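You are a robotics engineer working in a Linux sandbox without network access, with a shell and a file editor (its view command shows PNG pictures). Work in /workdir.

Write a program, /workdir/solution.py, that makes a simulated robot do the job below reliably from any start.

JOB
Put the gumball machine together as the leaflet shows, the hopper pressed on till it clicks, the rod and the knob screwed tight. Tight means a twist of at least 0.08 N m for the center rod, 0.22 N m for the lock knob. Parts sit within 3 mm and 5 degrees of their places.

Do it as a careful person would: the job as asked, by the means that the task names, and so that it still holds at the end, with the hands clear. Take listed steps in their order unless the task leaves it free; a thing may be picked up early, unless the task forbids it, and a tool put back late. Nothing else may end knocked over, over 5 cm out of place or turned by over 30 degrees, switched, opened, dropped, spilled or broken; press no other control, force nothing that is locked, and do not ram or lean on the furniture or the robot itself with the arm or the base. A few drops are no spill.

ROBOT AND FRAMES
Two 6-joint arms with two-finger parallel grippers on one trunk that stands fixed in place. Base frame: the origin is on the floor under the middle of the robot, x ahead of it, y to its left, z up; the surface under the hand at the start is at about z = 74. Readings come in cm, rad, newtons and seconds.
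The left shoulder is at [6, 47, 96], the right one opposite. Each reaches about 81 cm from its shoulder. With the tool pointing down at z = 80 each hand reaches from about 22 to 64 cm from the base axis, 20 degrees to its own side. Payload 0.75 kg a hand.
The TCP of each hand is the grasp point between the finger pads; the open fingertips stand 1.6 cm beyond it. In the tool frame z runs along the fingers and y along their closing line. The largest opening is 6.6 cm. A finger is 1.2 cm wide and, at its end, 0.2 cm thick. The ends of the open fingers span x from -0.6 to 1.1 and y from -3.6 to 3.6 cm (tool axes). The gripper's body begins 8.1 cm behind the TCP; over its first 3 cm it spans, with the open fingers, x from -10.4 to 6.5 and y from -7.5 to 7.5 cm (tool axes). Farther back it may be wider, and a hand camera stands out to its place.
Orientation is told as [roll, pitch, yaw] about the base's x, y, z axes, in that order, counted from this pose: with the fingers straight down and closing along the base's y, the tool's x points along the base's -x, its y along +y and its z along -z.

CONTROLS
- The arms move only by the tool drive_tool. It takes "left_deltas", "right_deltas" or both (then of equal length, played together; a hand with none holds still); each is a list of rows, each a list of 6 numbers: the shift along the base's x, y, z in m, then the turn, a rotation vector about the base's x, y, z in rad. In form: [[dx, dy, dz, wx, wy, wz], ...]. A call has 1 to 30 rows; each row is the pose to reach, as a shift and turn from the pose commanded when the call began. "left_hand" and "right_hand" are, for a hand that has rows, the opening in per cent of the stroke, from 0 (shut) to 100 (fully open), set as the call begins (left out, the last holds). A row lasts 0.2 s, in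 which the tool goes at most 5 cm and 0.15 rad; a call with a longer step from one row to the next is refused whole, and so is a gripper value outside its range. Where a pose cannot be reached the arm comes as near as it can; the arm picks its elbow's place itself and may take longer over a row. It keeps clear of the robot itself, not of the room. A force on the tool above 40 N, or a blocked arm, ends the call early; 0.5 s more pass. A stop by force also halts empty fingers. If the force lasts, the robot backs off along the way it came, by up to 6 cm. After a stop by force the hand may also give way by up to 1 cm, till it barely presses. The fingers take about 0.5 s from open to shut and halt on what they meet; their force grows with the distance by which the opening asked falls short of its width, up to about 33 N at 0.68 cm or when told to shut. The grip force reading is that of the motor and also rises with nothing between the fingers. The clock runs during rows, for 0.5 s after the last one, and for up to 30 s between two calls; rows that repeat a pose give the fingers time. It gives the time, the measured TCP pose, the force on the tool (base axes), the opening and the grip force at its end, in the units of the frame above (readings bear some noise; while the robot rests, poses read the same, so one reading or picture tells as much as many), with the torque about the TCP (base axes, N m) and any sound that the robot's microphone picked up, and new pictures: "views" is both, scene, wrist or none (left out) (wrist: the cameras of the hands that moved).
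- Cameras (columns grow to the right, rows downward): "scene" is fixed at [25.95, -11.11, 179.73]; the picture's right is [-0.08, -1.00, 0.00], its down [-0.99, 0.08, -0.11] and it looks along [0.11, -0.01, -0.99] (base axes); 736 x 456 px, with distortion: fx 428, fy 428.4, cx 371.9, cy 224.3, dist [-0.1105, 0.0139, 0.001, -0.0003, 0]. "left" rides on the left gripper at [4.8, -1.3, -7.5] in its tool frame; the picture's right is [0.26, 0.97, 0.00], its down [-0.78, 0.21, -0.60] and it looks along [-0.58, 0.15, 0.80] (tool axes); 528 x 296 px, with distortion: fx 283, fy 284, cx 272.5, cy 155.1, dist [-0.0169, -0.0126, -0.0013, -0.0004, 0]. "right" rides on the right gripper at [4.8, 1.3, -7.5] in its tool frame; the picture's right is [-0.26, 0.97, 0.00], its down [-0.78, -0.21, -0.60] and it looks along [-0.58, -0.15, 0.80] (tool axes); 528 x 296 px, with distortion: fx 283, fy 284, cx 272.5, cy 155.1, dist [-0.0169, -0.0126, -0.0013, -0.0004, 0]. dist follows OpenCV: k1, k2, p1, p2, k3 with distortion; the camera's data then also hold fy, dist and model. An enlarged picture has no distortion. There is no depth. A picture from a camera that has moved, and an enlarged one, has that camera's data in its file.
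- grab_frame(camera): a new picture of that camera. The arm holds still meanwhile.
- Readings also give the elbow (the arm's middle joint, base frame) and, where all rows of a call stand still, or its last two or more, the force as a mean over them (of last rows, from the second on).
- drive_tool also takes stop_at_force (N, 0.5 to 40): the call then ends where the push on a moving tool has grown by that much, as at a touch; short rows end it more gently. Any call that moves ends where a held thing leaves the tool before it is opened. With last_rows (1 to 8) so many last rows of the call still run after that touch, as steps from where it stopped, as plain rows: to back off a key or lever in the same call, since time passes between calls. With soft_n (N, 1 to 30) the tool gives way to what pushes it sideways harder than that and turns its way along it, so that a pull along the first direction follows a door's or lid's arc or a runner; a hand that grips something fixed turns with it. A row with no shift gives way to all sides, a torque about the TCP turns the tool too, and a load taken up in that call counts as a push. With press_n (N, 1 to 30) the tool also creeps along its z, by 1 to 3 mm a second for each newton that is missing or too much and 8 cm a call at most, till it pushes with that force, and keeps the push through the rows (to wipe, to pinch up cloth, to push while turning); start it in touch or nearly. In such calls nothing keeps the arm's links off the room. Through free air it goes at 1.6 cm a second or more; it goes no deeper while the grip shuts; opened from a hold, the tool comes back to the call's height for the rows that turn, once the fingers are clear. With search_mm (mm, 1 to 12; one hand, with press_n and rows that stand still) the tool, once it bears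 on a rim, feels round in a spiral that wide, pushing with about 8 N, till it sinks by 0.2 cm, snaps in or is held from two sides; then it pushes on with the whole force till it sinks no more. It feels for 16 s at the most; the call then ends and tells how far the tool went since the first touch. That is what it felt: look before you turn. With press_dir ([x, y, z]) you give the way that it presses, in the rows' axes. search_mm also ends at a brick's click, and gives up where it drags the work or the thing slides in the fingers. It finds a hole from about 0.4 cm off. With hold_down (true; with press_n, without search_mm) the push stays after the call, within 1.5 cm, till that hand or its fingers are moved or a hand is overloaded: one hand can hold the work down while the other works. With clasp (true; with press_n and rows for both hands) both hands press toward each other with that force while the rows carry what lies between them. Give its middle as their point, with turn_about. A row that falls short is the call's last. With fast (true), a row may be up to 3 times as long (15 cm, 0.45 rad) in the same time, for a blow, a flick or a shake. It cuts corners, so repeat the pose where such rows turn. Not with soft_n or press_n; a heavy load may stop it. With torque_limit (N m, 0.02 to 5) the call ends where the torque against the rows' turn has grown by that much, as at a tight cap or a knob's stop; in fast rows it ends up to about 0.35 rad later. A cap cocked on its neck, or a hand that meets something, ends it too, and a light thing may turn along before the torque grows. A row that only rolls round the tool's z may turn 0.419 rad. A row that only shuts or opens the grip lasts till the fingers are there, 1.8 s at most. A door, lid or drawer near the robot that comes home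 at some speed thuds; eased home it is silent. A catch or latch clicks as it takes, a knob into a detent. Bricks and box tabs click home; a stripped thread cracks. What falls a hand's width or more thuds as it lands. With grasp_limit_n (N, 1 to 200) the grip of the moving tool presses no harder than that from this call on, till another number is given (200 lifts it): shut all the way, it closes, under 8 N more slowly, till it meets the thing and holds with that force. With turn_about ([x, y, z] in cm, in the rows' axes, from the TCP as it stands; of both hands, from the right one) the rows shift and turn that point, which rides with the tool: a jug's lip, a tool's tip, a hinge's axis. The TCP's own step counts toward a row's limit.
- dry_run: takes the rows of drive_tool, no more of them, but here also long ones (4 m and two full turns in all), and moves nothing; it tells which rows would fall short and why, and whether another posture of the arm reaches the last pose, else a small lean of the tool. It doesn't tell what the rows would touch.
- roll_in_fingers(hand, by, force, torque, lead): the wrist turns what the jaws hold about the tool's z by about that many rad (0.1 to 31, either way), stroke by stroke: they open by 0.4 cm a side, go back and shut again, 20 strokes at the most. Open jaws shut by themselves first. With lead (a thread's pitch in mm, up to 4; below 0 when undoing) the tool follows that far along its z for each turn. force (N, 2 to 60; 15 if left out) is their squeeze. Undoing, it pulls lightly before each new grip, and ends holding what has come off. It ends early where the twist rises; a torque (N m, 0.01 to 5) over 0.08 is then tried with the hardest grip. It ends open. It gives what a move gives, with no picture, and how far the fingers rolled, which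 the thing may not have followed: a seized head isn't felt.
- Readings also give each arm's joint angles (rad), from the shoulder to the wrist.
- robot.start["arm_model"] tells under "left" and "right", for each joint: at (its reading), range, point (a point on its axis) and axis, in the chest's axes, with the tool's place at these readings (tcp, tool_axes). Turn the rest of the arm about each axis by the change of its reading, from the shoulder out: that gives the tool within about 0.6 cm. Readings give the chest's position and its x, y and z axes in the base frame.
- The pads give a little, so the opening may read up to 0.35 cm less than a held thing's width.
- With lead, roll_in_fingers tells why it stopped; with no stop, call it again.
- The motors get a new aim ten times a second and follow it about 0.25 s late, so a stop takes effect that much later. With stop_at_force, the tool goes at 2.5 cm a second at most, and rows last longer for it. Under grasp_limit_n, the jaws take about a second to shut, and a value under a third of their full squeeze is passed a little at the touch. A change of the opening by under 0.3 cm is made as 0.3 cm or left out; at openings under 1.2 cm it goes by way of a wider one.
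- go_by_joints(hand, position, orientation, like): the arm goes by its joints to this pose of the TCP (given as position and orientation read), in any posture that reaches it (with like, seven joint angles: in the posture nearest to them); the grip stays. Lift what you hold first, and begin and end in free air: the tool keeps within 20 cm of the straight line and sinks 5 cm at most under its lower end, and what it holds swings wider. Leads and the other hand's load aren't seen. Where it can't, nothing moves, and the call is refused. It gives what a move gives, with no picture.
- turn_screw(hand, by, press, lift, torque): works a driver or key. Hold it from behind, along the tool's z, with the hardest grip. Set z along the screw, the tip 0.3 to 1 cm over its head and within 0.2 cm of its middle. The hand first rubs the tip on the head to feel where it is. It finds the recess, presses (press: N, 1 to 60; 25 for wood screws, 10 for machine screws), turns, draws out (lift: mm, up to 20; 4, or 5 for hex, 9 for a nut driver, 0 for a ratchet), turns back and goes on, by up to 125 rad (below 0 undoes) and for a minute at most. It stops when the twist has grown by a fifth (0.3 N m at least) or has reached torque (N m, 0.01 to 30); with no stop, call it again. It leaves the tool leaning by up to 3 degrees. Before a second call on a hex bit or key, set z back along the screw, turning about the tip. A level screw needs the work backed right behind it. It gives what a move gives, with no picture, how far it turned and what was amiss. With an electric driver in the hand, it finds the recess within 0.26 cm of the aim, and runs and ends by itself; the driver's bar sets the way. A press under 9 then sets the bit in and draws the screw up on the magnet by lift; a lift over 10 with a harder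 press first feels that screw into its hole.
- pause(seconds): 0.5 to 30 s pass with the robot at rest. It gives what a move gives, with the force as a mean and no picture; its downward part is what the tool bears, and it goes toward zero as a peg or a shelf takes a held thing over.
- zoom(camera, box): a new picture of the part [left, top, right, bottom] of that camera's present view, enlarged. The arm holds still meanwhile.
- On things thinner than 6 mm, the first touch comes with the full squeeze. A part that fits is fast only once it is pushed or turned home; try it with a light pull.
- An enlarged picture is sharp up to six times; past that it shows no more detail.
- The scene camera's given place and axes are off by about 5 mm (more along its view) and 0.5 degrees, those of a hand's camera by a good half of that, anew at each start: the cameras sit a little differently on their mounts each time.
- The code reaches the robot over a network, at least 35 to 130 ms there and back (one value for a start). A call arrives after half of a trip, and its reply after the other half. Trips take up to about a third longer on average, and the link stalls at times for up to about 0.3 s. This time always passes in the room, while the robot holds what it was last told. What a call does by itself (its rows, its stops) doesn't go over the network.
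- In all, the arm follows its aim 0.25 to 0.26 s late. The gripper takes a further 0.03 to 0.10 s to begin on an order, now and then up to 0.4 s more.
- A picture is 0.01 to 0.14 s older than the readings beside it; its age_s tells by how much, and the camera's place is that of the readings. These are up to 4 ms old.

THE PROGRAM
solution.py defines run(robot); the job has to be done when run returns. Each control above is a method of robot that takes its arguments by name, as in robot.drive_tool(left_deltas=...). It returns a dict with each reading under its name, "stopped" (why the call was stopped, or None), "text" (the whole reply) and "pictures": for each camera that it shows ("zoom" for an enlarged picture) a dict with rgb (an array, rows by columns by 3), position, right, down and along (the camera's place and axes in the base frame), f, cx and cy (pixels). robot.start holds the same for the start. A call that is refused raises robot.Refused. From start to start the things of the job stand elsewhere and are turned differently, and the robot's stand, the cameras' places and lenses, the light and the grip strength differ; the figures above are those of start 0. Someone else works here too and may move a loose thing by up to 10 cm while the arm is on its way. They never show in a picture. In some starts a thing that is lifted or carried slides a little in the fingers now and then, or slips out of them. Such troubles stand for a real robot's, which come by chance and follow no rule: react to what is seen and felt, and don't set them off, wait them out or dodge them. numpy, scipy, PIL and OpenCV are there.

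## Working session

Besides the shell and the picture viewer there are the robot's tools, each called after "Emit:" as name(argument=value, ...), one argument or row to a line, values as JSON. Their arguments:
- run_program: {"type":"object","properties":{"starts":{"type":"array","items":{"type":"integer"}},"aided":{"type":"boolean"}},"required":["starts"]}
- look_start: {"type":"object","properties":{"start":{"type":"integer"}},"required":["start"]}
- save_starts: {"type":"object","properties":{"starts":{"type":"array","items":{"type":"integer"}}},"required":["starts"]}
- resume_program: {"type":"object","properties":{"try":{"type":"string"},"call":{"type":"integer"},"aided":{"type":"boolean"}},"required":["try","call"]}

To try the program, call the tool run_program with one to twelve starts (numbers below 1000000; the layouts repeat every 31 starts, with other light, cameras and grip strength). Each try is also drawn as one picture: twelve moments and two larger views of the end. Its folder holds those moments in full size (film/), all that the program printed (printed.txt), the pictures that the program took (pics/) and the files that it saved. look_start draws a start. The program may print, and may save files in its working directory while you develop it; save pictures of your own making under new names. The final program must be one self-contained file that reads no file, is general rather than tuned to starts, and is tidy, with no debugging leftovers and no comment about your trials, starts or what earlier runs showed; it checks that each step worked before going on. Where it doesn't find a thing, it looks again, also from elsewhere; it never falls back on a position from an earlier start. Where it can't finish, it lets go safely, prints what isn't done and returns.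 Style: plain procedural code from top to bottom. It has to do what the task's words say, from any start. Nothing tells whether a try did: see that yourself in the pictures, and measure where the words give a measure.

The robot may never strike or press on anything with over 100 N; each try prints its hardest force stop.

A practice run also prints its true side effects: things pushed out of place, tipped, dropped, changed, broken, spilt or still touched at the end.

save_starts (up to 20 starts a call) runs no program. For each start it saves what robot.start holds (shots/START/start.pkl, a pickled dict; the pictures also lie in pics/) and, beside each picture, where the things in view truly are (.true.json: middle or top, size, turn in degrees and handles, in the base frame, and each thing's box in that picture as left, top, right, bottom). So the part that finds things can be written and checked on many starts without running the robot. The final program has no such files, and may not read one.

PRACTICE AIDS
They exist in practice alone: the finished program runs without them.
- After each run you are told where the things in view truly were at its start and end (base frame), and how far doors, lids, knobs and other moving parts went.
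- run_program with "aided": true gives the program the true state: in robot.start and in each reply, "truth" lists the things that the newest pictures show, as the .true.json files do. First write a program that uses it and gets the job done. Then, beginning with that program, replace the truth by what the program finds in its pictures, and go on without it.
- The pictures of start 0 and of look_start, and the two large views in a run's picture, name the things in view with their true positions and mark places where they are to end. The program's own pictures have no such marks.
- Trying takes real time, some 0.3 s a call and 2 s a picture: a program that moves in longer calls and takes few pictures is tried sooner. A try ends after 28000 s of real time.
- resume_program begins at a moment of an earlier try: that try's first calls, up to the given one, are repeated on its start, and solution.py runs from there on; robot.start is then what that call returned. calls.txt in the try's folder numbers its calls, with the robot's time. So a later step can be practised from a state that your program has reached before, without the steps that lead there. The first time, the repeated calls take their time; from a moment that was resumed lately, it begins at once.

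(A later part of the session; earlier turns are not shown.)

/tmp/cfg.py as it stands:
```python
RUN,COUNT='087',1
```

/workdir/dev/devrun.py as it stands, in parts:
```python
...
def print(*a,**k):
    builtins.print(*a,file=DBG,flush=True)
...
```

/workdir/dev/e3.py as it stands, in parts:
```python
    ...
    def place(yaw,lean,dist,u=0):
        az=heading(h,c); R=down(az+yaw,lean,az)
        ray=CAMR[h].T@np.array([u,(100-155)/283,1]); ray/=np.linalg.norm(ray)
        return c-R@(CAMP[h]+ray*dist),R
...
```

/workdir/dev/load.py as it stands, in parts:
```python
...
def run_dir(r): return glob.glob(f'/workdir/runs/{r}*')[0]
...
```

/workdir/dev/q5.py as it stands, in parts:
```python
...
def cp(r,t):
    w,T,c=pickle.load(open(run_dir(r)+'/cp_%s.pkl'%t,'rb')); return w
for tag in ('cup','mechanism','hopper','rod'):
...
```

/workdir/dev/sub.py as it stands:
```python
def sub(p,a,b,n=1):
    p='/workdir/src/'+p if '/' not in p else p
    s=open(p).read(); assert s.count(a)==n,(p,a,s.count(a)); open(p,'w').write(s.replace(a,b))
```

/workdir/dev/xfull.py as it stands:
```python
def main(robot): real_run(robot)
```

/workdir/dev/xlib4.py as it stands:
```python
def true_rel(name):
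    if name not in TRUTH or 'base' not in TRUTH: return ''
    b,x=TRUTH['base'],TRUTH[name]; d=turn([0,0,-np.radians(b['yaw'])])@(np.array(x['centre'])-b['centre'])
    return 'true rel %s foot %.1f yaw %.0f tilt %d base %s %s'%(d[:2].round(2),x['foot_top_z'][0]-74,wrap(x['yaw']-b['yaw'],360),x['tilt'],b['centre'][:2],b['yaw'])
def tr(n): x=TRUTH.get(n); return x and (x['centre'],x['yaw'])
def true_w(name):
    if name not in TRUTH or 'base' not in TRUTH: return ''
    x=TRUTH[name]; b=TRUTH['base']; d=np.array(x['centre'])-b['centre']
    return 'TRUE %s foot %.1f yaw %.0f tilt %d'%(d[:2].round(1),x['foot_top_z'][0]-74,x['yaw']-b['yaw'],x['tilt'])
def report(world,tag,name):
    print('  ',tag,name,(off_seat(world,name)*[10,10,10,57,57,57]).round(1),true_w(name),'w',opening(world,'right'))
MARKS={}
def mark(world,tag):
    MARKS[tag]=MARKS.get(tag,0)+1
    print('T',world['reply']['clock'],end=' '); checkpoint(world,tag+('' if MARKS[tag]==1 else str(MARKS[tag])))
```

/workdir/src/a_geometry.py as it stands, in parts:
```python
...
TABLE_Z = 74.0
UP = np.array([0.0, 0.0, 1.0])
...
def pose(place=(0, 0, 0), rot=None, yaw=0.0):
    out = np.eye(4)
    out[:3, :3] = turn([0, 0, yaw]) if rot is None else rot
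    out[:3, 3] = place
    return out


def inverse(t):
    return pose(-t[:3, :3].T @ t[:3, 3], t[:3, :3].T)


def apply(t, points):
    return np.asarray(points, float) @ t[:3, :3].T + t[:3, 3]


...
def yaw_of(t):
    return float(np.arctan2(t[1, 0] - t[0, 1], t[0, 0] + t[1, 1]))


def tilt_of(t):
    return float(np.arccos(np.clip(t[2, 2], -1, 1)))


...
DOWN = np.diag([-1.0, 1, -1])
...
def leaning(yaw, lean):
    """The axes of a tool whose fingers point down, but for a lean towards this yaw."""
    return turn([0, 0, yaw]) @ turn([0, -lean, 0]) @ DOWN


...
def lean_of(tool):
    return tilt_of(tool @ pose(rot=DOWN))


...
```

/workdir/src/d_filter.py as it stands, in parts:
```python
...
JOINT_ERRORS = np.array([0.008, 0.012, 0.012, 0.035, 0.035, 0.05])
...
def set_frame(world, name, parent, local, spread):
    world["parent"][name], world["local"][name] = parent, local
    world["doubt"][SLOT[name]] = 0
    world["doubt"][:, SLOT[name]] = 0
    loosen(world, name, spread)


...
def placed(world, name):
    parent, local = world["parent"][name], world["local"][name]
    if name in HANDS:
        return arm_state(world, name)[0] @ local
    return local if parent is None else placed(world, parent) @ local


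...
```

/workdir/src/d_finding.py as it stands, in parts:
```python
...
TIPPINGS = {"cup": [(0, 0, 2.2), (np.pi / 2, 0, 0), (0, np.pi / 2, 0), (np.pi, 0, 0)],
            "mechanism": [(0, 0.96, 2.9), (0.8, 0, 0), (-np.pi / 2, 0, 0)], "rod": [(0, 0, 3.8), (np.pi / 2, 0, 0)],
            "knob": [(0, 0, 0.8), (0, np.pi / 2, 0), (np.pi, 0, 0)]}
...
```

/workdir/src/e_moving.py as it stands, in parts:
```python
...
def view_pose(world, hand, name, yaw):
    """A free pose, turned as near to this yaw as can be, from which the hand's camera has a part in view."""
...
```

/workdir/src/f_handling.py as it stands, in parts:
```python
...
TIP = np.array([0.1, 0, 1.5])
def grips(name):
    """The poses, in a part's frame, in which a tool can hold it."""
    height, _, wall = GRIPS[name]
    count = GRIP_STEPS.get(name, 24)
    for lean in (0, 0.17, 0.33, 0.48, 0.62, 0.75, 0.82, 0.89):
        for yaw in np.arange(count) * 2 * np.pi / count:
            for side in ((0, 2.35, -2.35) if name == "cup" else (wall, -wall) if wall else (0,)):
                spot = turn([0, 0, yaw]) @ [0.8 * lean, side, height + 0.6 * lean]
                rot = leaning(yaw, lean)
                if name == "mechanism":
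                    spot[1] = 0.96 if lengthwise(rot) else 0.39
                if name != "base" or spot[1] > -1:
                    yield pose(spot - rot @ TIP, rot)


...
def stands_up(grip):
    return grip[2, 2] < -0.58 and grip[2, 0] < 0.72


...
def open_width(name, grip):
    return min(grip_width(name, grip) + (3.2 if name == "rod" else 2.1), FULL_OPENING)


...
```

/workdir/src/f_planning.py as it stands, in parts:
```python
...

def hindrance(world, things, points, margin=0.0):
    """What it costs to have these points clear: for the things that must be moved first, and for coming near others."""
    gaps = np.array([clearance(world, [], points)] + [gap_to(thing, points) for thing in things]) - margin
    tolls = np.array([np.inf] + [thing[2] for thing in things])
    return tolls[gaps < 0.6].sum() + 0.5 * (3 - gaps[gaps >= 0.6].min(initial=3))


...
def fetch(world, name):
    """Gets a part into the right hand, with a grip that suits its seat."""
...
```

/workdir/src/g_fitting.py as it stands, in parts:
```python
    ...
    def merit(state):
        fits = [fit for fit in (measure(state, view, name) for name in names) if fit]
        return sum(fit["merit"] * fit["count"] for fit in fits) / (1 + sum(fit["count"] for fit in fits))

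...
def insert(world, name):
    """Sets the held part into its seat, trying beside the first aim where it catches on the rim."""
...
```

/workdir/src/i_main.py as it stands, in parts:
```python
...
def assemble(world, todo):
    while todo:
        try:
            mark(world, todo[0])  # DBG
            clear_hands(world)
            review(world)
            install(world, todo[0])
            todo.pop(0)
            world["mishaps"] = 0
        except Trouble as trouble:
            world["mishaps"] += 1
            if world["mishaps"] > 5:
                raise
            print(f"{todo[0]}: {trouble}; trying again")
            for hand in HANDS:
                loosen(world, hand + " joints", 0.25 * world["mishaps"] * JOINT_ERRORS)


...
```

View /workdir/runs/091_start328/film.png

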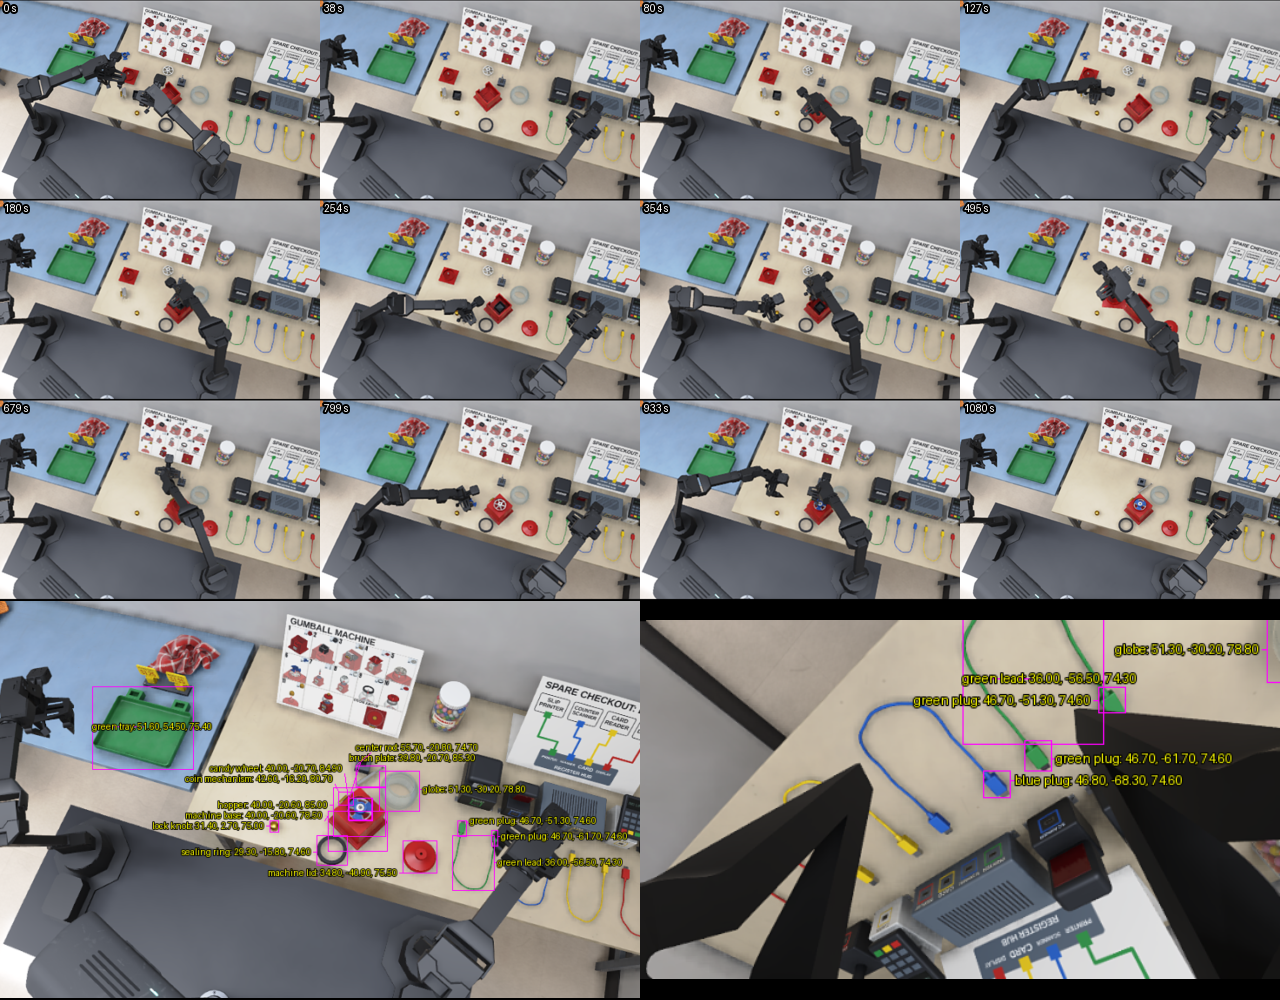

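```bash
cd /workdir; grep -n "def new_world" -A22 src/*.py; grep -n "def has_moved" -A22 src/*.py; grep -n "WITH_BASE\|0\.6" src/f_planning.py | cut -c1-170; cat dev/x22.py; cat dev/mk.sh; cat dev/final.sh
```

```text
src/d_filter.py:9:def new_world(robot):
src/d_filter.py-10-    start = robot.start
src/d_filter.py-11-    world = {"robot": robot, "reply": start, "parent": dict.fromkeys(MESHES, "table"), "local": {},
src/d_filter.py-12-             "doubt": np.eye(6 * len(FRAMES)) * 1e-8, "offsets": {}, "read": {}, "mount": {}, "lens": {},
src/d_filter.py-13-             "aim": {}, "bias": {}, "way": {}, "held": {}, "seats": {}, "shift": np.zeros(3), "back": np.inf,
src/d_filter.py-14-             "stuck": set(), "astray": set(), "bumps": [], "mishaps": 0, "heard": "",
src/d_filter.py-15-             "idle twists": [], "twists": [0.0] * 3}
src/d_filter.py-16-    set_frame(world, "table", None, pose([0, 0, TABLE_Z]), [0, 0, 0.15, 0, 0, 0])
src/d_filter.py-17-    set_frame(world, "scene", None, camera_pose(start["pictures"]["scene"]), [0.5, 0.5, 1.0, 0.009, 0.009, 0.009])
src/d_filter.py-18-    for hand in HANDS:
src/d_filter.py-19-        world["read"][hand] = read_pose(start, hand)
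src/d_filter.py-20-        world["aim"][hand] = joints_for(hand, pose(start[hand + "_position"], DOWN))
src/d_filter.py-21-        world["mount"][hand] = inverse(world["read"][hand]) @ camera_pose(start["pictures"][hand])
src/d_filter.py-22-        world["offsets"][hand], world["bias"][hand], world["way"][hand] = np.zeros((3, 6))
src/d_filter.py-23-        loosen(world, hand + " joints", JOINT_ERRORS)
src/d_filter.py-24-        set_frame(world, hand, None, pose(), SAG)
src/d_filter.py-25-        set_frame(world, hand + " eye", hand, world["mount"][hand], [0.35, 0.35, 0.35, 0.005, 0.005, 0.005])
src/d_filter.py-26-    for camera, picture in start["pictures"].items():
src/d_filter.py-27-        world["lens"][camera] = dict(picture, size=np.array(picture["rgb"].shape[1::-1]))
src/d_filter.py-28-    return world
src/d_filter.py-29-
src/d_filter.py-30-
src/d_filter.py-31-def set_frame(world, name, parent, local, spread):
src/g_fitting.py:85:def has_moved(world, view):
src/g_fitting.py-86-    """Tells whether the machine fits a picture clearly better some way off; a few straight edges can mislead."""
src/g_fitting.py-87-    names = ["base"] + ["hopper"] * latched(world)
src/g_fitting.py-88-    trial = dict(world, local=dict(world["local"]), offsets=dict(world["offsets"]), doubt=world["doubt"].copy())
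src/g_fitting.py-89-    loosen(trial, "base", [4, 4, 0, 0, 0, 0.03])
src/g_fitting.py-90-    observe(trial, view, names[-1])
src/g_fitting.py-91-
src/g_fitting.py-92-    def merit(state):
src/g_fitting.py-93-        fits = [fit for fit in (measure(state, view, name) for name in names) if fit]
src/g_fitting.py-94-        return sum(fit["merit"] * fit["count"] for fit in fits) / (1 + sum(fit["count"] for fit in fits))
src/g_fitting.py-95-
src/g_fitting.py-96-    aside = length(difference(placed(trial, "base"), placed(world, "base"))[:2])
src/g_fitting.py-97-    print("   moved?", round(aside, 2), round(merit(trial), 2), round(merit(world), 2))  # DBG
src/g_fitting.py-98-    return aside > 1.0 and merit(trial) > merit(world) + 0.05
src/g_fitting.py-99-
src/g_fitting.py-100-
src/g_fitting.py-101-def watch_machine(world, name):
src/g_fitting.py-102-    """Has the hands' cameras, which have just come to the machine, measure all of it and this part."""
src/g_fitting.py-103-    loosen(world, "base", [0.2, 0.2, 0, 0, 0, 0.02])
src/g_fitting.py-104-    points = np.vstack([outline(world, other, 0.7) for other in machine(world) + [name]])
src/g_fitting.py-105-    if has_moved(world, snap(world, "left", points)):
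src/g_fitting.py-106-        raise astray(world, "base", "has been moved")
src/g_fitting.py-107-    watch(world, "right", name, points, SURE_MERIT)
4:MARGIN = 0.6
10:WITH_BASE, WITH_HOPPER, WITH_GLOBE = (5.2, 5.2, 0, 9.0), (5.2, 5.2, 0, 13.5), (0, 0, 6.0, ROD_TOP)
19:    return apply(place, np.vstack([rim, 0.65 * rim[::2], 0.3 * rim[::4]]))
40:    return tolls[gaps < 0.6].sum() + 0.5 * (3 - gaps[gaps >= 0.6].min(initial=3))
122:                         + hindrance(world, things, footprint(name, place, 0.6)))
140:        if name not in fixed and gap_to(body_of(name, placed(world, name)), points) < 0.6:
154:        room = [room_for(name, hand, grip, end) for end in (placed(world, name), place)] + [footprint(name, place, 0.6)]
200:            body = WITH_BASE if name in LOWER_PARTS else WITH_HOPPER
244:        lane = np.vstack([footprint("base", place, 0.6) for place in places])
import glob
def find_cp(robot,pattern):
    c=robot.start['clock']
    for f in glob.glob(pattern):
        w=pickle.load(open(f,'rb'))[0]
        if abs(w['reply']['clock']-c)<3 and length(np.array(w['reply']['right_position'])-robot.start['right_position'])<.3 and f.count('_')==2: return f
    raise Exception('no cp')
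def main(robot):
    f=find_cp(robot,'/workdir/runs/%s_start*/cp_*.pkl'%RUN); name=f.split('cp_')[1][:-4].rstrip('0123456789')
    world=restore(robot,f); names=list(SEATS); k=names.index(name)
    if 'clutter' not in world:
        world['bumps']=[]; clear_hands(world); view=overview(world,'scene'); bare=sampled(view,bare_table(world,view),GRID)>.5
        world["clutter"] = cv2.dilate(cv2.erode((~(world['area']>0) & ~bare).astype(np.uint8), np.ones((9, 9))), np.ones((21, 21)))
        cv2.imwrite('clutter.png',np.dstack([world['clutter']*200,bare*200,(world['area']>0)*200]).astype(np.uint8)[::-1,::-1])
    assemble(world,names[k:k+COUNT]); clear_hands(world); say(world['heard'][-20:])
#!/bin/bash
cd /workdir; cat src/*.py dev/devrun.py "$@" > solution.py; python3 -m py_compile solution.py && rm -rf __pycache__
#!/bin/bash
cd /workdir; cat src/*.py | grep -v '# DBG$' | sed -e :a -e '/^\n*$/{$d;N;ba' -e '}' > solution.py; python3 -m py_compile solution.py && rm -rf __pycache__
```

```bash
cd /workdir; cat > /tmp/e.py <<'E'
import sys; sys.path.insert(0,'dev')
from sub import sub
sub('f_planning.py','''def hindrance(world, things, points, margin=0.0):''','''def least_gap(world):
    """How near the hand may come to things: nearer only after several tries at a step have failed."""
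    return np.interp(world["mishaps"], [2, 4], [0.6, 0.1])


def hindrance(world, things, points, margin=0.0):''')
sub('f_planning.py','''    tolls = np.array([np.inf] + [thing[2] for thing in things])
    return tolls[gaps < 0.6].sum() + 0.5 * (3 - gaps[gaps >= 0.6].min(initial=3))''','''    tolls, near = np.array([np.inf] + [thing[2] for thing in things]), gaps < least_gap(world)
    return tolls[near].sum() + 0.5 * (3 - gaps[~near].min(initial=3))''')
sub('f_planning.py','placed(world, name)), points) < 0.6:','placed(world, name)), points) < least_gap(world):')
sub('f_handling.py','''            rot = leaning(yaw, lean)
            spot = apply(place, TIPPINGS[name][0]) + 0.6 * rot[:, 2]
            yield inverse(place) @ pose(np.maximum(spot, [-np.inf, -np.inf, TABLE_Z + 0.55]) - rot @ TIP, rot)
''','''            rot = leaning(yaw, lean)
            for along in (0, -1.5, 1.5) if name == "rod" and lean < 0.6 else (0,):
                spot = apply(place, TIPPINGS[name][0] + along * UP) + 0.6 * rot[:, 2]
                yield inverse(place) @ pose(np.maximum(spot, [-np.inf, -np.inf, TABLE_Z + 0.55]) - rot @ TIP, rot)
''')
sub('f_handling.py','(3.2 if name == "rod" else 2.1)','(3.2 if name == "rod" and stands_up(grip) else 2.1)')
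sub('g_fitting.py','merit(world) + 0.05','merit(world) + 0.07')
sub('i_main.py','if world["mishaps"] > 5:','if world["mishaps"] > 7:')
sub('i_main.py','0.25 * world["mishaps"] * JOINT_ERRORS','0.25 * min(world["mishaps"], 4) * JOINT_ERRORS')
E
dev/py /tmp/e.py; cat > dev/q6.py <<'E'
from load import *
import load
def cp(r,t):
    w,T,c=pickle.load(open(run_dir(r)+'/cp_%s.pkl'%t,'rb')); return w
def pick_(w,name,hand,grip):
    view_pose(w,hand,name,yaw_of(placed(w,name)@grip@pose(rot=DOWN)))
    w['held'][hand]=name; print('pick',name,hand,apply(grip,TIP),round(np.degrees(lean_of(placed(w,name)@grip))))
def put_(w,hand,place):
    n=w['held'].pop(hand); set_frame(w,n,'table',pose(-74*UP)@place,np.zeros(6)); print('put',n,place[:3,3],tilt_of(place))
load.pick=pick_; load.put_down=put_; load.review=lambda w:None
for m in (1,3,4):
    w=cp('091_start328','rod4'); w['mishaps']=m; print('mishaps',m)
    try: fetch(w,'rod')
    except Trouble as t: print(t)
E
dev/py dev/q6.py 2>&1 | uniq
```

```text
mishaps 1
   stuck rod
the rod can't be brought within reach
mishaps 3
   stuck rod
the rod can't be brought within reach
mishaps 4
   relay rod 37.8 right [ 24.38 -33.26] 90
   relay lid 1.5 right [ 42.25 -40.75] 0
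pick lid right [0. 0. 2.] 0
put lid [ 42.25 -40.75  73.98] 0.0
   relay rod 28.7 right [ 26.39 -38.84] 90
pick rod right [ 0.   -0.12  2.3 ] 0
put rod [ 26.39 -38.84  74.67] 1.5707731608203321
   fetch rod 2.6 53
pick rod right [ 0.   -0.11  4.94] 37
```

```bash
cd /workdir; grep CHECKPOINT runs/091_start328/dbg.txt | tail -7; echo "RUN,COUNT='091',2" > /tmp/cfg.py; dev/mk.sh dev/xlib4.py dev/x22.py /tmp/cfg.py
```

```text
CHECKPOINT rod 606
CHECKPOINT rod_held 628
CHECKPOINT rod2 629
CHECKPOINT rod3 640
CHECKPOINT rod4 651
CHECKPOINT rod5 662
CHECKPOINT rod6 673
```

Emit:
resume_program(
  try="091_start328",
  call=640,
  aided=true,
)

```text
start 328: the program ran to its end; ended at 1653 s after 333 calls; force stops 0; side effects: none; picture: runs/092_start328/film.png
truly, at the start (base frame, cm): machine base middle [45.9, -12.1, 78.5], turned 147.0 degrees; coin cup middle [41.7, 6.1, 75.9], turned 9.0 degrees; coin mechanism middle [40.5, 14.6, 76.2], turned -156.0 degrees; candy wheel middle [64.3, -7.0, 75.2], turned -119.0 degrees; brush plate middle [67.5, 23.5, 74.8], turned 55.0 degrees; globe middle [51.3, -30.2, 78.8], turned 161.0 degrees; sealing ring middle [29.3, -15.8, 74.6], turned 46.0 degrees; machine lid middle [34.8, -40.9, 75.5], turned 54.0 degrees; hopper middle [53.5, 15.8, 76.5], turned 0.0 degrees; center rod middle [58.3, -17.5, 79.9], turned 90.0 degrees; lock knob middle [31.4, 2.7, 75.0], turned -176.0 degrees
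truly, at the end (base frame, cm): machine base middle [40.0, -20.6, 78.5], turned 150.0 degrees; coin cup middle [39.8, -21.3, 80.1], turned -30.0 degrees; coin mechanism middle [42.6, -16.2, 80.7], turned 150.0 degrees; candy wheel middle [40.1, -20.7, 84.9], turned -149.0 degrees; brush plate middle [39.9, -20.7, 85.3], turned -90.0 degrees; globe middle [40.1, -20.7, 88.4], turned 163.0 degrees; sealing ring middle [29.3, -15.8, 74.6], turned 46.0 degrees; machine lid middle [39.5, -3.1, 75.5], turned 105.0 degrees; hopper middle [40.0, -20.6, 85.0], turned -30.0 degrees; center rod middle [40.0, -20.6, 91.8], turned 59.0 degrees; lock knob middle [31.4, 2.7, 75.0], turned -176.0 degrees; green lead middle [36.0, -56.5, 74.3]; green plug middle [46.7, -61.7, 74.6], turned -90.0 degrees; green plug middle [46.7, -51.3, 74.6], turned -90.0 degrees; blue plug middle [46.8, -68.3, 74.6], turned -90.0 degrees; green tray middle [51.6, 54.5, 75.4], turned -90.0 degrees
snapthud
```

```bash
cd /workdir; grep -E "trying again|Stopped|put together|Traceback|relay|fetch" runs/092_start*/dbg.txt | cut -c1-140; dev/mk.sh dev/xlib4.py dev/xfull.py
```

```text
rod: the rod can't be brought within reach; trying again
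rod: the rod can't be brought within reach; trying again
   relay rod 37.8 right [ 24.5  -34.38] 90
   relay lid 1.8 right [39.75 -3.25] 0
   relay rod 27.6 right [ 26.39 -38.84] 90
   fetch rod 2.1 53
   fetch globe 0.1 0
```

Emit:
run_program(
  starts=[334,335,336,337,338,339,340,341,342,343,344,354],
  aided=true,
)

```text
start 334: the program ran to its end; ended at 1878 s after 1135 calls; force stops 0; side effects: none; picture: runs/093_start334/film.png
truly, at the start (base frame, cm): machine base middle [41.3, -11.7, 78.5], turned 5.0 degrees; coin cup middle [33.0, -24.9, 75.9], turned 119.0 degrees; coin mechanism middle [43.9, 16.9, 76.2], turned -133.0 degrees; candy wheel middle [28.9, 19.7, 75.2], turned 30.0 degrees; brush plate middle [55.5, 18.6, 74.8], turned 90.0 degrees; globe middle [53.8, -37.1, 78.8], turned 161.0 degrees; sealing ring middle [49.2, 2.1, 74.6], turned 179.0 degrees; machine lid middle [34.0, -37.8, 75.5], turned 13.0 degrees; hopper middle [34.8, 3.7, 76.5], turned -105.0 degrees; center rod middle [53.3, -17.5, 79.9], turned 90.0 degrees; lock knob middle [27.6, -13.5, 75.0], turned -3.0 degrees; green plug middle [41.8, -51.3, 74.6], turned -90.0 degrees
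truly, at the end (base frame, cm): machine base middle [40.8, -12.2, 78.5], turned 7.0 degrees; coin mechanism middle [41.4, -17.3, 80.6], turned 7.0 degrees; candy wheel middle [40.9, -12.2, 84.9], turned 4.0 degrees; brush plate middle [40.9, -12.5, 85.3], turned 7.0 degrees; globe middle [40.9, -12.2, 88.4], turned -169.0 degrees; sealing ring middle [40.8, -12.2, 93.1], turned -175.0 degrees; machine lid middle [40.7, -12.3, 94.6], turned 22.0 degrees; hopper middle [40.8, -12.2, 85.0], turned 7.0 degrees; center rod middle [40.8, -12.2, 91.8], turned 126.0 degrees; lock knob middle [40.8, -12.2, 97.2], turned 48.0 degrees; green lead middle [31.1, -56.5, 74.3]; green plug middle [41.8, -61.7, 74.6], turned -90.0 degrees; green plug middle [41.8, -51.3, 74.6], turned -90.0 degrees; blue plug middle [41.8, -68.3, 74.6], turned -90.0 degrees; green tray middle [46.6, 54.5, 75.4], turned -90.0 degrees; price flag middle [63.8, 60.0, 78.8], turned -90.0 degrees

start 335: the program ran to its end; ended at 2145 s after 1236 calls; force stops 0; side effects: none; picture: runs/093_start335/film.png
truly, at the start (base frame, cm): machine base middle [53.9, -16.4, 78.5], turned 172.0 degrees; coin cup middle [51.6, 0.1, 75.9], turned -142.0 degrees; coin mechanism middle [36.5, -7.6, 76.2], turned 64.0 degrees; candy wheel middle [41.4, 3.6, 75.2], turned 170.0 degrees; brush plate middle [67.1, 21.8, 74.8], turned 158.0 degrees; globe middle [62.6, -32.6, 78.8], turned 9.0 degrees; sealing ring middle [38.3, -23.3, 74.6], turned 97.0 degrees; machine lid middle [41.3, -37.2, 75.5], turned -175.0 degrees; hopper middle [42.2, 17.2, 76.5], turned -161.0 degrees; center rod middle [63.3, -17.5, 79.9], turned 90.0 degrees; lock knob middle [55.4, 9.3, 75.0], turned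 118.0 degrees
truly, at the end (base frame, cm): machine base middle [38.8, -15.3, 78.5], turned 171.0 degrees; coin mechanism middle [39.7, -10.2, 80.6], turned 170.0 degrees; candy wheel middle [38.9, -15.3, 84.9], turned 111.0 degrees; brush plate middle [39.1, -15.5, 85.3], turned 51.0 degrees; globe middle [38.8, -15.4, 88.4], turned 92.0 degrees; sealing ring middle [38.9, -15.4, 93.1], turned 119.0 degrees; machine lid middle [38.9, -15.4, 94.6], turned 177.0 degrees; hopper middle [38.8, -15.3, 85.0], turned 171.0 degrees; center rod middle [38.8, -15.3, 91.8], turned 111.0 degrees; lock knob middle [38.8, -15.3, 97.2], turned 20.0 degrees; green lead middle [41.0, -56.5, 74.3]; green plug middle [51.7, -61.7, 74.6], turned -90.0 degrees; green plug middle [51.7, -51.3, 74.6], turned -90.0 degrees; blue plug middle [51.8, -68.3, 74.6], turned -90.0 degrees; green tray middle [56.6, 54.5, 75.4], turned -90.0 degrees

start 336: the program ran to its end; ended at 945 s after 582 calls; force stops 0; side effects: none; picture: runs/093_start336/film.png
truly, at the start (base frame, cm): machine base middle [34.0, -11.7, 78.5], turned 173.0 degrees; coin cup middle [53.4, -10.6, 75.9], turned -97.0 degrees; coin mechanism middle [33.6, 13.6, 76.2], turned 169.0 degrees; candy wheel middle [57.5, -19.3, 75.2], turned -176.0 degrees; brush plate middle [56.7, 10.6, 74.8], turned 133.0 degrees; globe middle [44.5, -42.7, 78.8], turned -62.0 degrees; sealing ring middle [41.9, -26.2, 74.6], turned 16.0 degrees; machine lid middle [27.6, -33.6, 75.5], turned 176.0 degrees; hopper middle [37.8, 3.5, 76.5], turned -83.0 degrees; center rod middle [53.3, -27.5, 79.9], turned 90.0 degrees; lock knob middle [46.6, -13.5, 75.0], turned -178.0 degrees
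truly, at the end (base frame, cm): machine base middle [31.1, -16.6, 78.5], turned 175.0 degrees; coin cup middle [31.1, -17.4, 80.1], turned 175.0 degrees; coin mechanism middle [31.7, -11.5, 80.7], turned 174.0 degrees; candy wheel middle [57.5, -19.3, 75.2], turned -176.0 degrees; brush plate middle [56.7, 10.6, 74.8], turned 133.0 degrees; globe middle [44.5, -42.7, 78.8], turned -62.0 degrees; sealing ring middle [41.9, -26.2, 74.6], turned 16.0 degrees; machine lid middle [27.6, -33.6, 75.5], turned 176.0 degrees; hopper middle [26.2, 1.6, 76.3], turned -123.0 degrees; center rod middle [53.3, -27.5, 79.9], turned 90.0 degrees; lock knob middle [46.6, -13.5, 75.0], turned -178.0 degrees; green lead middle [31.0, -66.5, 74.3]; green plug middle [41.7, -61.3, 74.6], turned -90.0 degrees; green plug middle [41.7, -71.7, 74.6], turned -90.0 degrees; blue plug middle [41.8, -78.3, 74.6], turned -90.0 degrees; green tray middle [46.6, 44.5, 75.4], turned -90.0 degrees

start 337: the program ran to its end; ended at 2062 s after 1188 calls; force stops 0; side effects: none; picture: runs/093_start337/film.png
truly, at the start (base frame, cm): machine base middle [46.3, -6.0, 78.5], turned -90.0 degrees; coin cup middle [39.2, 13.7, 75.9], turned 7.0 degrees; coin mechanism middle [51.2, 13.5, 76.2], turned -105.0 degrees; candy wheel middle [54.4, 23.7, 75.2], turned -14.0 degrees; brush plate middle [30.4, 5.5, 74.8], turned 7.0 degrees; globe middle [57.1, -32.6, 78.8], turned -25.0 degrees; sealing ring middle [32.0, -12.5, 74.6], turned -54.0 degrees; machine lid middle [40.1, -26.6, 75.5], turned 94.0 degrees; hopper middle [60.0, -7.8, 76.5], turned -177.0 degrees; center rod middle [58.3, -17.5, 79.9], turned 90.0 degrees; lock knob middle [59.0, 5.6, 75.0],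 turned 65.0 degrees; blue plug middle [46.8, -68.3, 74.6], turned -90.0 degrees; green lead middle [36.0, -56.5, 74.3]; green plug middle [46.7, -61.7, 74.6], turned -90.0 degrees; green plug middle [46.7, -51.3, 74.6], turned -90.0 degrees
truly, at the end (base frame, cm): machine base middle [41.5, -11.9, 78.5], turned -93.0 degrees; coin cup middle [42.4, -12.0, 80.1], turned -92.0 degrees; coin mechanism middle [36.4, -11.7, 80.7], turned -93.0 degrees; candy wheel middle [41.6, -11.9, 84.9], turned -32.0 degrees; globe middle [41.6, -12.0, 88.4], turned 5.0 degrees; sealing ring middle [41.6, -11.9, 93.1], turned -84.0 degrees; machine lid middle [41.6, -11.9, 94.6], turned -144.0 degrees; hopper middle [41.5, -11.9, 85.0], turned -93.0 degrees; center rod middle [41.5, -11.9, 91.8], turned 117.0 degrees; lock knob middle [41.5, -11.9, 97.2], turned -56.0 degrees; green lead middle [36.0, -56.5, 74.3]; green plug middle [46.7, -61.7, 74.6], turned -90.0 degrees; green plug middle [46.7, -51.3, 74.6], turned -90.0 degrees; blue plug middle [46.8, -68.3, 74.6], turned -90.0 degrees; green tray middle [51.6, 54.5, 75.4], turned -90.0 degrees

start 338: the program ran to its end; ended at 2181 s after 1273 calls; force stops 0; side effects: none; picture: runs/093_start338/film.png
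truly, at the start (base frame, cm): machine base middle [50.3, 1.1, 78.5], turned -96.0 degrees; coin cup middle [46.1, 28.8, 75.9], turned 5.0 degrees; coin mechanism middle [33.5, 28.6, 76.2], turned -112.0 degrees; candy wheel middle [61.2, 24.2, 75.2], turned -74.0 degrees; brush plate middle [49.5, 18.5, 74.8], turned -29.0 degrees; globe middle [55.9, -32.2, 78.8], turned 178.0 degrees; sealing ring middle [34.4, -0.3, 74.6], turned 101.0 degrees; machine lid middle [37.9, -32.6, 75.5], turned 26.0 degrees; hopper middle [29.1, 16.3, 76.5], turned -177.0 degrees; center rod middle [53.3, -12.5, 79.9], turned 90.0 degrees; lock knob middle [61.1, -5.7, 75.0], turned -119.0 degrees
truly, at the end (base frame, cm): machine base middle [37.8, -15.0, 78.5], turned -95.0 degrees; coin cup middle [38.7, -15.1, 80.1], turned -94.0 degrees; coin mechanism middle [32.7, -14.6, 80.7], turned -95.0 degrees; candy wheel middle [37.9, -15.0, 84.9], turned -93.0 degrees; brush plate middle [37.6, -15.1, 85.3], turned -95.0 degrees; globe middle [37.9, -15.0, 88.4], turned 173.0 degrees; sealing ring middle [37.9, -15.0, 93.1], turned 94.0 degrees; machine lid middle [37.9, -15.0, 94.6], turned 25.0 degrees; hopper middle [37.8, -15.0, 85.0], turned 85.0 degrees; center rod middle [37.8, -15.0, 91.8], turned 41.0 degrees; lock knob middle [37.8, -15.0, 97.2], turned -144.0 degrees; green lead middle [31.0, -51.5, 74.3]; green plug middle [41.7, -56.7, 74.6], turned -90.0 degrees; blue plug middle [41.8, -63.3, 74.6], turned -90.0 degrees; green plug middle [41.7, -46.3, 74.6], turned -90.0 degrees; green tray middle [46.6, 59.5, 75.4], turned -90.0 degrees

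start 339: the program ran to its end; ended at 2189 s after 1240 calls; force stops 0; side effects: none; picture: runs/093_start339/film.png
truly, at the start (base frame, cm): machine base middle [35.9, 5.0, 78.5], turned -83.0 degrees; coin cup middle [36.2, 21.3, 75.9], turned 145.0 degrees; coin mechanism middle [55.4, 7.0, 76.2], turned 10.0 degrees; candy wheel middle [55.4, -2.4, 75.2], turned 19.0 degrees; brush plate middle [64.4, 15.6, 74.8], turned -171.0 degrees; globe middle [55.8, -36.8, 78.8], turned 156.0 degrees; sealing ring middle [47.9, -15.6, 74.6], turned 99.0 degrees; machine lid middle [32.8, -35.4, 75.5], turned -167.0 degrees; hopper middle [50.3, 26.6, 76.5], turned -146.0 degrees; center rod middle [58.3, -17.5, 79.9], turned 90.0 degrees; lock knob middle [30.4, -13.3, 75.0], turned 174.0 degrees
truly, at the end (base frame, cm): machine base middle [32.8, -19.0, 78.5], turned -83.0 degrees; coin cup middle [33.6, -19.0, 80.1], turned 98.0 degrees; coin mechanism middle [27.7, -19.7, 80.7], turned -83.0 degrees; candy wheel middle [32.9, -19.0, 84.9], turned -24.0 degrees; brush plate middle [33.0, -18.9, 85.3], turned 157.0 degrees; globe middle [32.9, -19.1, 88.4], turned 163.0 degrees; sealing ring middle [32.9, -19.1, 93.1], turned 102.0 degrees; machine lid middle [32.8, -19.0, 94.6], turned -129.0 degrees; hopper middle [32.8, -19.0, 85.0], turned 97.0 degrees; center rod middle [32.8, -19.0, 91.8], turned 31.0 degrees; lock knob middle [32.8, -19.0, 97.2], turned 14.0 degrees; green lead middle [36.0, -56.5, 74.3]; green plug middle [46.7, -61.7, 74.6], turned -90.0 degrees; green plug middle [46.7, -51.3, 74.6], turned -90.0 degrees; blue plug middle [46.8, -68.3, 74.6], turned -90.0 degrees; green tray middle [51.6, 54.5, 75.4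], turned -90.0 degrees

start 340: the program ran to its end; ended at 2065 s after 1188 calls; force stops 0; side effects: none; picture: runs/093_start340/film.png
truly, at the start (base frame, cm): machine base middle [46.7, 2.0, 78.5], turned -6.0 degrees; coin cup middle [36.6, 24.0, 75.9], turned 77.0 degrees; coin mechanism middle [32.1, 5.5, 76.2], turned -60.0 degrees; candy wheel middle [44.1, 15.5, 75.2], turned 95.0 degrees; brush plate middle [63.0, -9.7, 74.8], turned 79.0 degrees; globe middle [61.5, -28.5, 78.8], turned 180.0 degrees; sealing ring middle [33.1, -9.9, 74.6], turned 89.0 degrees; machine lid middle [38.4, -23.2, 75.5], turned 70.0 degrees; hopper middle [57.2, 18.0, 76.5], turned 29.0 degrees; center rod middle [58.3, -17.5, 79.9], turned 90.0 degrees; lock knob middle [43.1, -13.4, 75.0], turned 35.0 degrees; green plug middle [46.7, -51.3, 74.6], turned -90.0 degrees
truly, at the end (base frame, cm): machine base middle [44.1, -27.8, 78.5], turned -1.0 degrees; coin cup middle [44.2, -27.2, 80.1], turned -1.0 degrees; coin mechanism middle [44.1, -33.1, 80.6], turned -1.0 degrees; candy wheel middle [44.1, -27.9, 84.9], turned -2.0 degrees; brush plate middle [44.2, -28.2, 85.3], turned -1.0 degrees; globe middle [44.2, -27.9, 88.4], turned 117.0 degrees; sealing ring middle [44.2, -27.9, 93.1], turned 58.0 degrees; machine lid middle [44.2, -27.9, 94.6], turned 36.0 degrees; hopper middle [44.1, -27.8, 85.0], turned -1.0 degrees; center rod middle [44.1, -27.8, 91.8], turned 59.0 degrees; lock knob middle [44.1, -27.8, 97.2], turned -16.0 degrees; green lead middle [36.0, -56.5, 74.3]; green plug middle [46.7, -61.7, 74.6], turned -90.0 degrees; green plug middle [46.7, -51.3, 74.6], turned -90.0 degrees; blue plug middle [46.8,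 -68.3, 74.6], turned -90.0 degrees; green tray middle [51.6, 54.5, 75.4], turned -90.0 degrees

start 341: the program ran to its end; ended at 2168 s after 1238 calls; force stops 0; side effects: none; picture: runs/093_start341/film.png
truly, at the start (base frame, cm): machine base middle [41.5, -11.5, 78.5], turned 14.0 degrees; coin cup middle [33.0, 3.4, 75.9], turned -93.0 degrees; coin mechanism middle [34.9, 12.0, 76.2], turned 121.0 degrees; candy wheel middle [63.9, 2.9, 75.2], turned 34.0 degrees; brush plate middle [46.6, 14.7, 74.8], turned 11.0 degrees; globe middle [55.3, -43.5, 78.8], turned -126.0 degrees; sealing ring middle [36.9, -27.3, 74.6], turned 117.0 degrees; machine lid middle [37.5, -41.4, 75.5], turned 103.0 degrees; hopper middle [46.8, 4.0, 76.5], turned -90.0 degrees; center rod middle [58.3, -27.5, 79.9], turned 90.0 degrees; lock knob middle [65.8, -11.7, 75.0], turned 93.0 degrees; green tray middle [51.6, 44.5, 75.4], turned -90.0 degrees; price flag middle [68.8, 39.0, 78.8], turned -90.0 degrees
truly, at the end (base frame, cm): machine base middle [41.3, -11.7, 78.5], turned 15.0 degrees; candy wheel middle [41.4, -11.7, 84.9], turned 74.0 degrees; brush plate middle [41.5, -12.0, 85.3], turned 16.0 degrees; globe middle [41.4, -11.7, 88.4], turned -113.0 degrees; sealing ring middle [41.4, -11.7, 93.1], turned -165.0 degrees; machine lid middle [41.3, -11.7, 94.6], turned 114.0 degrees; hopper middle [41.3, -11.7, 85.0], turned -165.0 degrees; center rod middle [41.3, -11.7, 91.8], turned 44.0 degrees; lock knob middle [41.3, -11.7, 97.2], turned -22.0 degrees; green lead middle [36.1, -66.5, 74.3]; green plug middle [46.8, -61.3, 74.6], turned -90.0 degrees; green plug middle [46.8, -71.7, 74.6], turned -90.0 degrees; green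 tray middle [51.6, 44.5, 75.4], turned -90.0 degrees; blue plug middle [46.8, -78.3, 74.6], turned -90.0 degrees

start 342: the program ran to its end; ended at 1320 s after 1055 calls; force stops 0; side effects: gum wheel is still touched; picture: runs/093_start342/film.png
truly, at the start (base frame, cm): machine base middle [56.2, -16.8, 78.5], turned 109.0 degrees; coin cup middle [32.3, 1.9, 75.9], turned 124.0 degrees; coin mechanism middle [34.1, 13.3, 76.2], turned -155.0 degrees; candy wheel middle [40.1, -15.4, 75.2], turned -57.0 degrees; brush plate middle [50.2, 15.3, 74.8], turned -168.0 degrees; globe middle [60.4, -40.7, 78.8], turned 96.0 degrees; sealing ring middle [43.5, -33.7, 74.6], turned -118.0 degrees; machine lid middle [34.2, -47.6, 75.5], turned -90.0 degrees; hopper middle [47.2, 3.2, 76.5], turned -12.0 degrees; center rod middle [58.3, -27.5, 79.9], turned 90.0 degrees; lock knob middle [57.1, 5.2, 75.0], turned 159.0 degrees
truly, at the end (base frame, cm): machine base middle [43.3, -17.9, 78.5], turned 108.0 degrees; coin cup middle [42.7, -18.1, 80.1], turned 108.0 degrees; coin mechanism middle [48.3, -16.4, 80.6], turned 107.0 degrees; candy wheel middle [31.0, -34.3, 76.9], turned -167.0 degrees; brush plate middle [50.2, 15.3, 74.8], turned -168.0 degrees; globe middle [60.4, -40.7, 78.8], turned 96.0 degrees; sealing ring middle [43.5, -33.7, 74.6], turned -118.0 degrees; machine lid middle [34.2, -47.6, 75.5], turned -90.0 degrees; hopper middle [43.3, -17.9, 85.0], turned -73.0 degrees; center rod middle [58.3, -27.5, 79.9], turned 90.0 degrees; lock knob middle [57.1, 5.2, 75.0], turned 159.0 degrees; green plug middle [46.8, -61.3, 74.6], turned -90.0 degrees; green lead middle [36.1, -66.5, 74.3]; green tray middle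 [51.6, 44.5, 75.4], turned -90.0 degrees; green plug middle [46.8, -71.7, 74.6], turned -90.0 degrees

start 343: the program ran to its end; ended at 2289 s after 1273 calls; force stops 0; side effects: none; picture: runs/093_start343/film.png
truly, at the start (base frame, cm): machine base middle [54.3, -14.5, 78.5], turned -90.0 degrees; coin cup middle [44.9, -1.1, 75.9], turned 34.0 degrees; coin mechanism middle [31.5, 14.3, 76.2], turned 171.0 degrees; candy wheel middle [33.2, -12.0, 75.2], turned 154.0 degrees; brush plate middle [60.6, 4.8, 74.8], turned -38.0 degrees; globe middle [52.4, -46.1, 78.8], turned -19.0 degrees; sealing ring middle [40.1, -28.4, 74.6], turned 140.0 degrees; machine lid middle [37.9, -42.8, 75.5], turned 179.0 degrees; hopper middle [42.9, 12.7, 76.5], turned -172.0 degrees; center rod middle [58.3, -27.5, 79.9], turned 90.0 degrees; lock knob middle [67.0, -19.0, 75.0], turned 130.0 degrees
truly, at the end (base frame, cm): machine base middle [44.8, -16.2, 78.5], turned -93.0 degrees; coin cup middle [45.6, -16.3, 80.1], turned 88.0 degrees; coin mechanism middle [39.7, -16.0, 80.7], turned -93.0 degrees; candy wheel middle [44.9, -16.2, 84.9], turned 150.0 degrees; brush plate middle [44.7, -16.3, 85.3], turned -92.0 degrees; globe middle [44.9, -16.2, 88.4], turned 10.0 degrees; sealing ring middle [44.8, -16.2, 93.1], turned 140.0 degrees; machine lid middle [44.7, -16.3, 94.6], turned -153.0 degrees; hopper middle [44.8, -16.2, 85.0], turned 88.0 degrees; center rod middle [44.8, -16.2, 91.8], turned 41.0 degrees; lock knob middle [44.8, -16.2, 97.2], turned 95.0 degrees; green lead middle [36.0, -66.5, 74.3]; green plug middle [46.7, -61.3, 74.6], turned -90.0 degrees; green plug middle [46.7, -71.7, 74.6], turned -90.0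 degrees; green tray middle [51.6, 44.5, 75.4], turned -90.0 degrees; blue plug middle [46.8, -78.3, 74.6], turned -90.0 degrees

start 344: the program ran to its end; ended at 1977 s after 1124 calls; force stops 0; side effects: none; picture: runs/093_start344/film.png
truly, at the start (base frame, cm): machine base middle [48.0, -11.4, 78.5], turned 25.0 degrees; coin cup middle [32.9, -10.3, 75.9], turned 50.0 degrees; coin mechanism middle [31.7, 3.6, 76.2], turned -15.0 degrees; candy wheel middle [63.4, -1.6, 75.2], turned 83.0 degrees; brush plate middle [60.6, 12.7, 74.8], turned 21.0 degrees; globe middle [57.5, -39.5, 78.8], turned 2.0 degrees; sealing ring middle [35.2, -28.7, 74.6], turned 126.0 degrees; machine lid middle [42.7, -45.9, 75.5], turned -1.0 degrees; hopper middle [46.8, 5.8, 76.5], turned 70.0 degrees; center rod middle [58.3, -27.5, 79.9], turned 90.0 degrees; lock knob middle [63.6, -17.0, 75.0], turned -56.0 degrees
truly, at the end (base frame, cm): machine base middle [45.3, -22.4, 78.5], turned 27.0 degrees; coin mechanism middle [47.6, -27.0, 80.6], turned 28.0 degrees; candy wheel middle [45.3, -22.4, 84.9], turned 88.0 degrees; brush plate middle [45.1, -22.5, 85.3], turned -93.0 degrees; globe middle [45.3, -22.3, 88.4], turned 32.0 degrees; sealing ring middle [45.4, -22.3, 93.1], turned 33.0 degrees; machine lid middle [45.3, -22.3, 94.6], turned 27.0 degrees; hopper middle [45.3, -22.4, 85.0], turned 27.0 degrees; center rod middle [45.3, -22.4, 91.8], turned 42.0 degrees; lock knob middle [45.3, -22.4, 97.2], turned -100.0 degrees; green lead middle [36.0, -66.5, 74.3]; green plug middle [46.7, -61.3, 74.6], turned -90.0 degrees; green plug middle [46.7, -71.7, 74.6], turned -90.0 degrees; green tray middle [51.6, 44.5, 75.4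], turned -90.0 degrees; blue plug middle [46.8, -78.3, 74.6], turned -90.0 degrees

start 354: the program ran to its end; ended at 2043 s after 1142 calls; force stops 0; side effects: none; picture: runs/093_start354/film.png
truly, at the start (base frame, cm): machine base middle [53.2, -13.6, 78.5], turned -86.0 degrees; coin cup middle [50.1, 13.5, 75.9], turned 56.0 degrees; coin mechanism middle [30.6, 13.9, 76.2], turned 9.0 degrees; candy wheel middle [35.8, -10.1, 75.2], turned 79.0 degrees; brush plate middle [52.5, 3.9, 74.8], turned -111.0 degrees; globe middle [51.2, -46.5, 78.8], turned -148.0 degrees; sealing ring middle [26.2, -22.9, 74.6], turned -44.0 degrees; machine lid middle [33.8, -38.0, 75.5], turned 124.0 degrees; hopper middle [36.2, 2.9, 76.5], turned 163.0 degrees; center rod middle [53.3, -27.5, 79.9], turned 90.0 degrees; lock knob middle [36.6, -22.9, 75.0], turned 148.0 degrees; gumball machine leaflet middle [74.6, -10.8, 87.3], turned -88.0 degrees
truly, at the end (base frame, cm): machine base middle [45.7, -16.3, 78.5], turned -89.0 degrees; coin cup middle [46.5, -16.3, 80.1], turned -88.0 degrees; coin mechanism middle [40.6, -16.5, 80.7], turned -89.0 degrees; candy wheel middle [45.8, -16.4, 84.9], turned 32.0 degrees; brush plate middle [45.6, -16.5, 85.3], turned -89.0 degrees; globe middle [45.7, -16.4, 88.4], turned -114.0 degrees; sealing ring middle [45.8, -16.4, 93.1], turned -13.0 degrees; machine lid middle [45.7, -16.4, 94.6], turned 122.0 degrees; hopper middle [45.7, -16.3, 85.0], turned 92.0 degrees; lock knob middle [45.7, -16.3, 97.2], turned 147.0 degrees; green lead middle [31.0, -66.5, 74.3]; green plug middle [41.7, -61.3, 74.6], turned -90.0 degrees; green plug middle [41.7, -71.7, 74.6], turned -90.0 degrees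; green tray middle [46.6, 44.5, 75.4], turned -90.0 degrees; blue plug middle [41.8, -78.3, 74.6], turned -90.0 degrees; price flag middle [63.8, 50.0, 78.8], turned -90.0 degrees
```

```bash
cd /workdir; grep -E "trying again|Stopped|put together|Traceback" runs/093_start*/dbg.txt | cut -c1-170
```

```text
runs/093_start334/dbg.txt:The gumball machine is put together.
runs/093_start335/dbg.txt:The gumball machine is put together.
runs/093_start336/dbg.txt:mechanism: the mechanism slipped out of the fingers; trying again
runs/093_start336/dbg.txt:hopper: the hopper slipped out of the fingers; trying again
runs/093_start336/dbg.txt:hopper: not found: hopper; trying again
runs/093_start336/dbg.txt:hopper: not found: hopper; trying again
runs/093_start336/dbg.txt:hopper: not found: hopper; trying again
runs/093_start336/dbg.txt:hopper: not found: hopper; trying again
runs/093_start336/dbg.txt:hopper: not found: hopper; trying again
runs/093_start336/dbg.txt:hopper: not found: hopper; trying again
runs/093_start336/dbg.txt:Stopped: not found: hopper. Not done: hopper, wheel, plate, rod, globe, ring, lid, knob.
runs/093_start337/dbg.txt:The gumball machine is put together.
runs/093_start338/dbg.txt:The gumball machine is put together.
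runs/093_start339/dbg.txt:rod: the rod slipped out of the fingers; trying again
runs/093_start339/dbg.txt:The gumball machine is put together.
runs/093_start340/dbg.txt:The gumball machine is put together.
runs/093_start341/dbg.txt:wheel: the wheel slipped out of the fingers; trying again
runs/093_start341/dbg.txt:wheel: the wheel slipped out of the fingers; trying again
runs/093_start341/dbg.txt:globe: the globe slipped out of the fingers; trying again
runs/093_start341/dbg.txt:The gumball machine is put together.
runs/093_start342/dbg.txt:wheel: the wheel doesn't go into its place; trying again
runs/093_start342/dbg.txt:wheel: the right hand can't reach where it should; trying again
runs/093_start342/dbg.txt:wheel: the right hand can't reach where it should; trying again
runs/093_start342/dbg.txt:wheel: the right hand can't reach where it should; trying again
runs/093_start342/dbg.txt:wheel: the right hand can't reach where it should; trying again
runs/093_start342/dbg.txt:wheel: the right hand can't reach where it should; trying again
runs/093_start342/dbg.txt:wheel: the right hand can't reach where it should; trying again
runs/093_start342/dbg.txt:Stopped: the right hand can't reach where it should. Not done: wheel, plate, rod, globe, ring, lid, knob.
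runs/093_start343/dbg.txt:The gumball machine is put together.
runs/093_start344/dbg.txt:The gumball machine is put together.
runs/093_start354/dbg.txt:plate: the plate didn't come between the fingers; trying again
runs/093_start354/dbg.txt:The gumball machine is put together.
```

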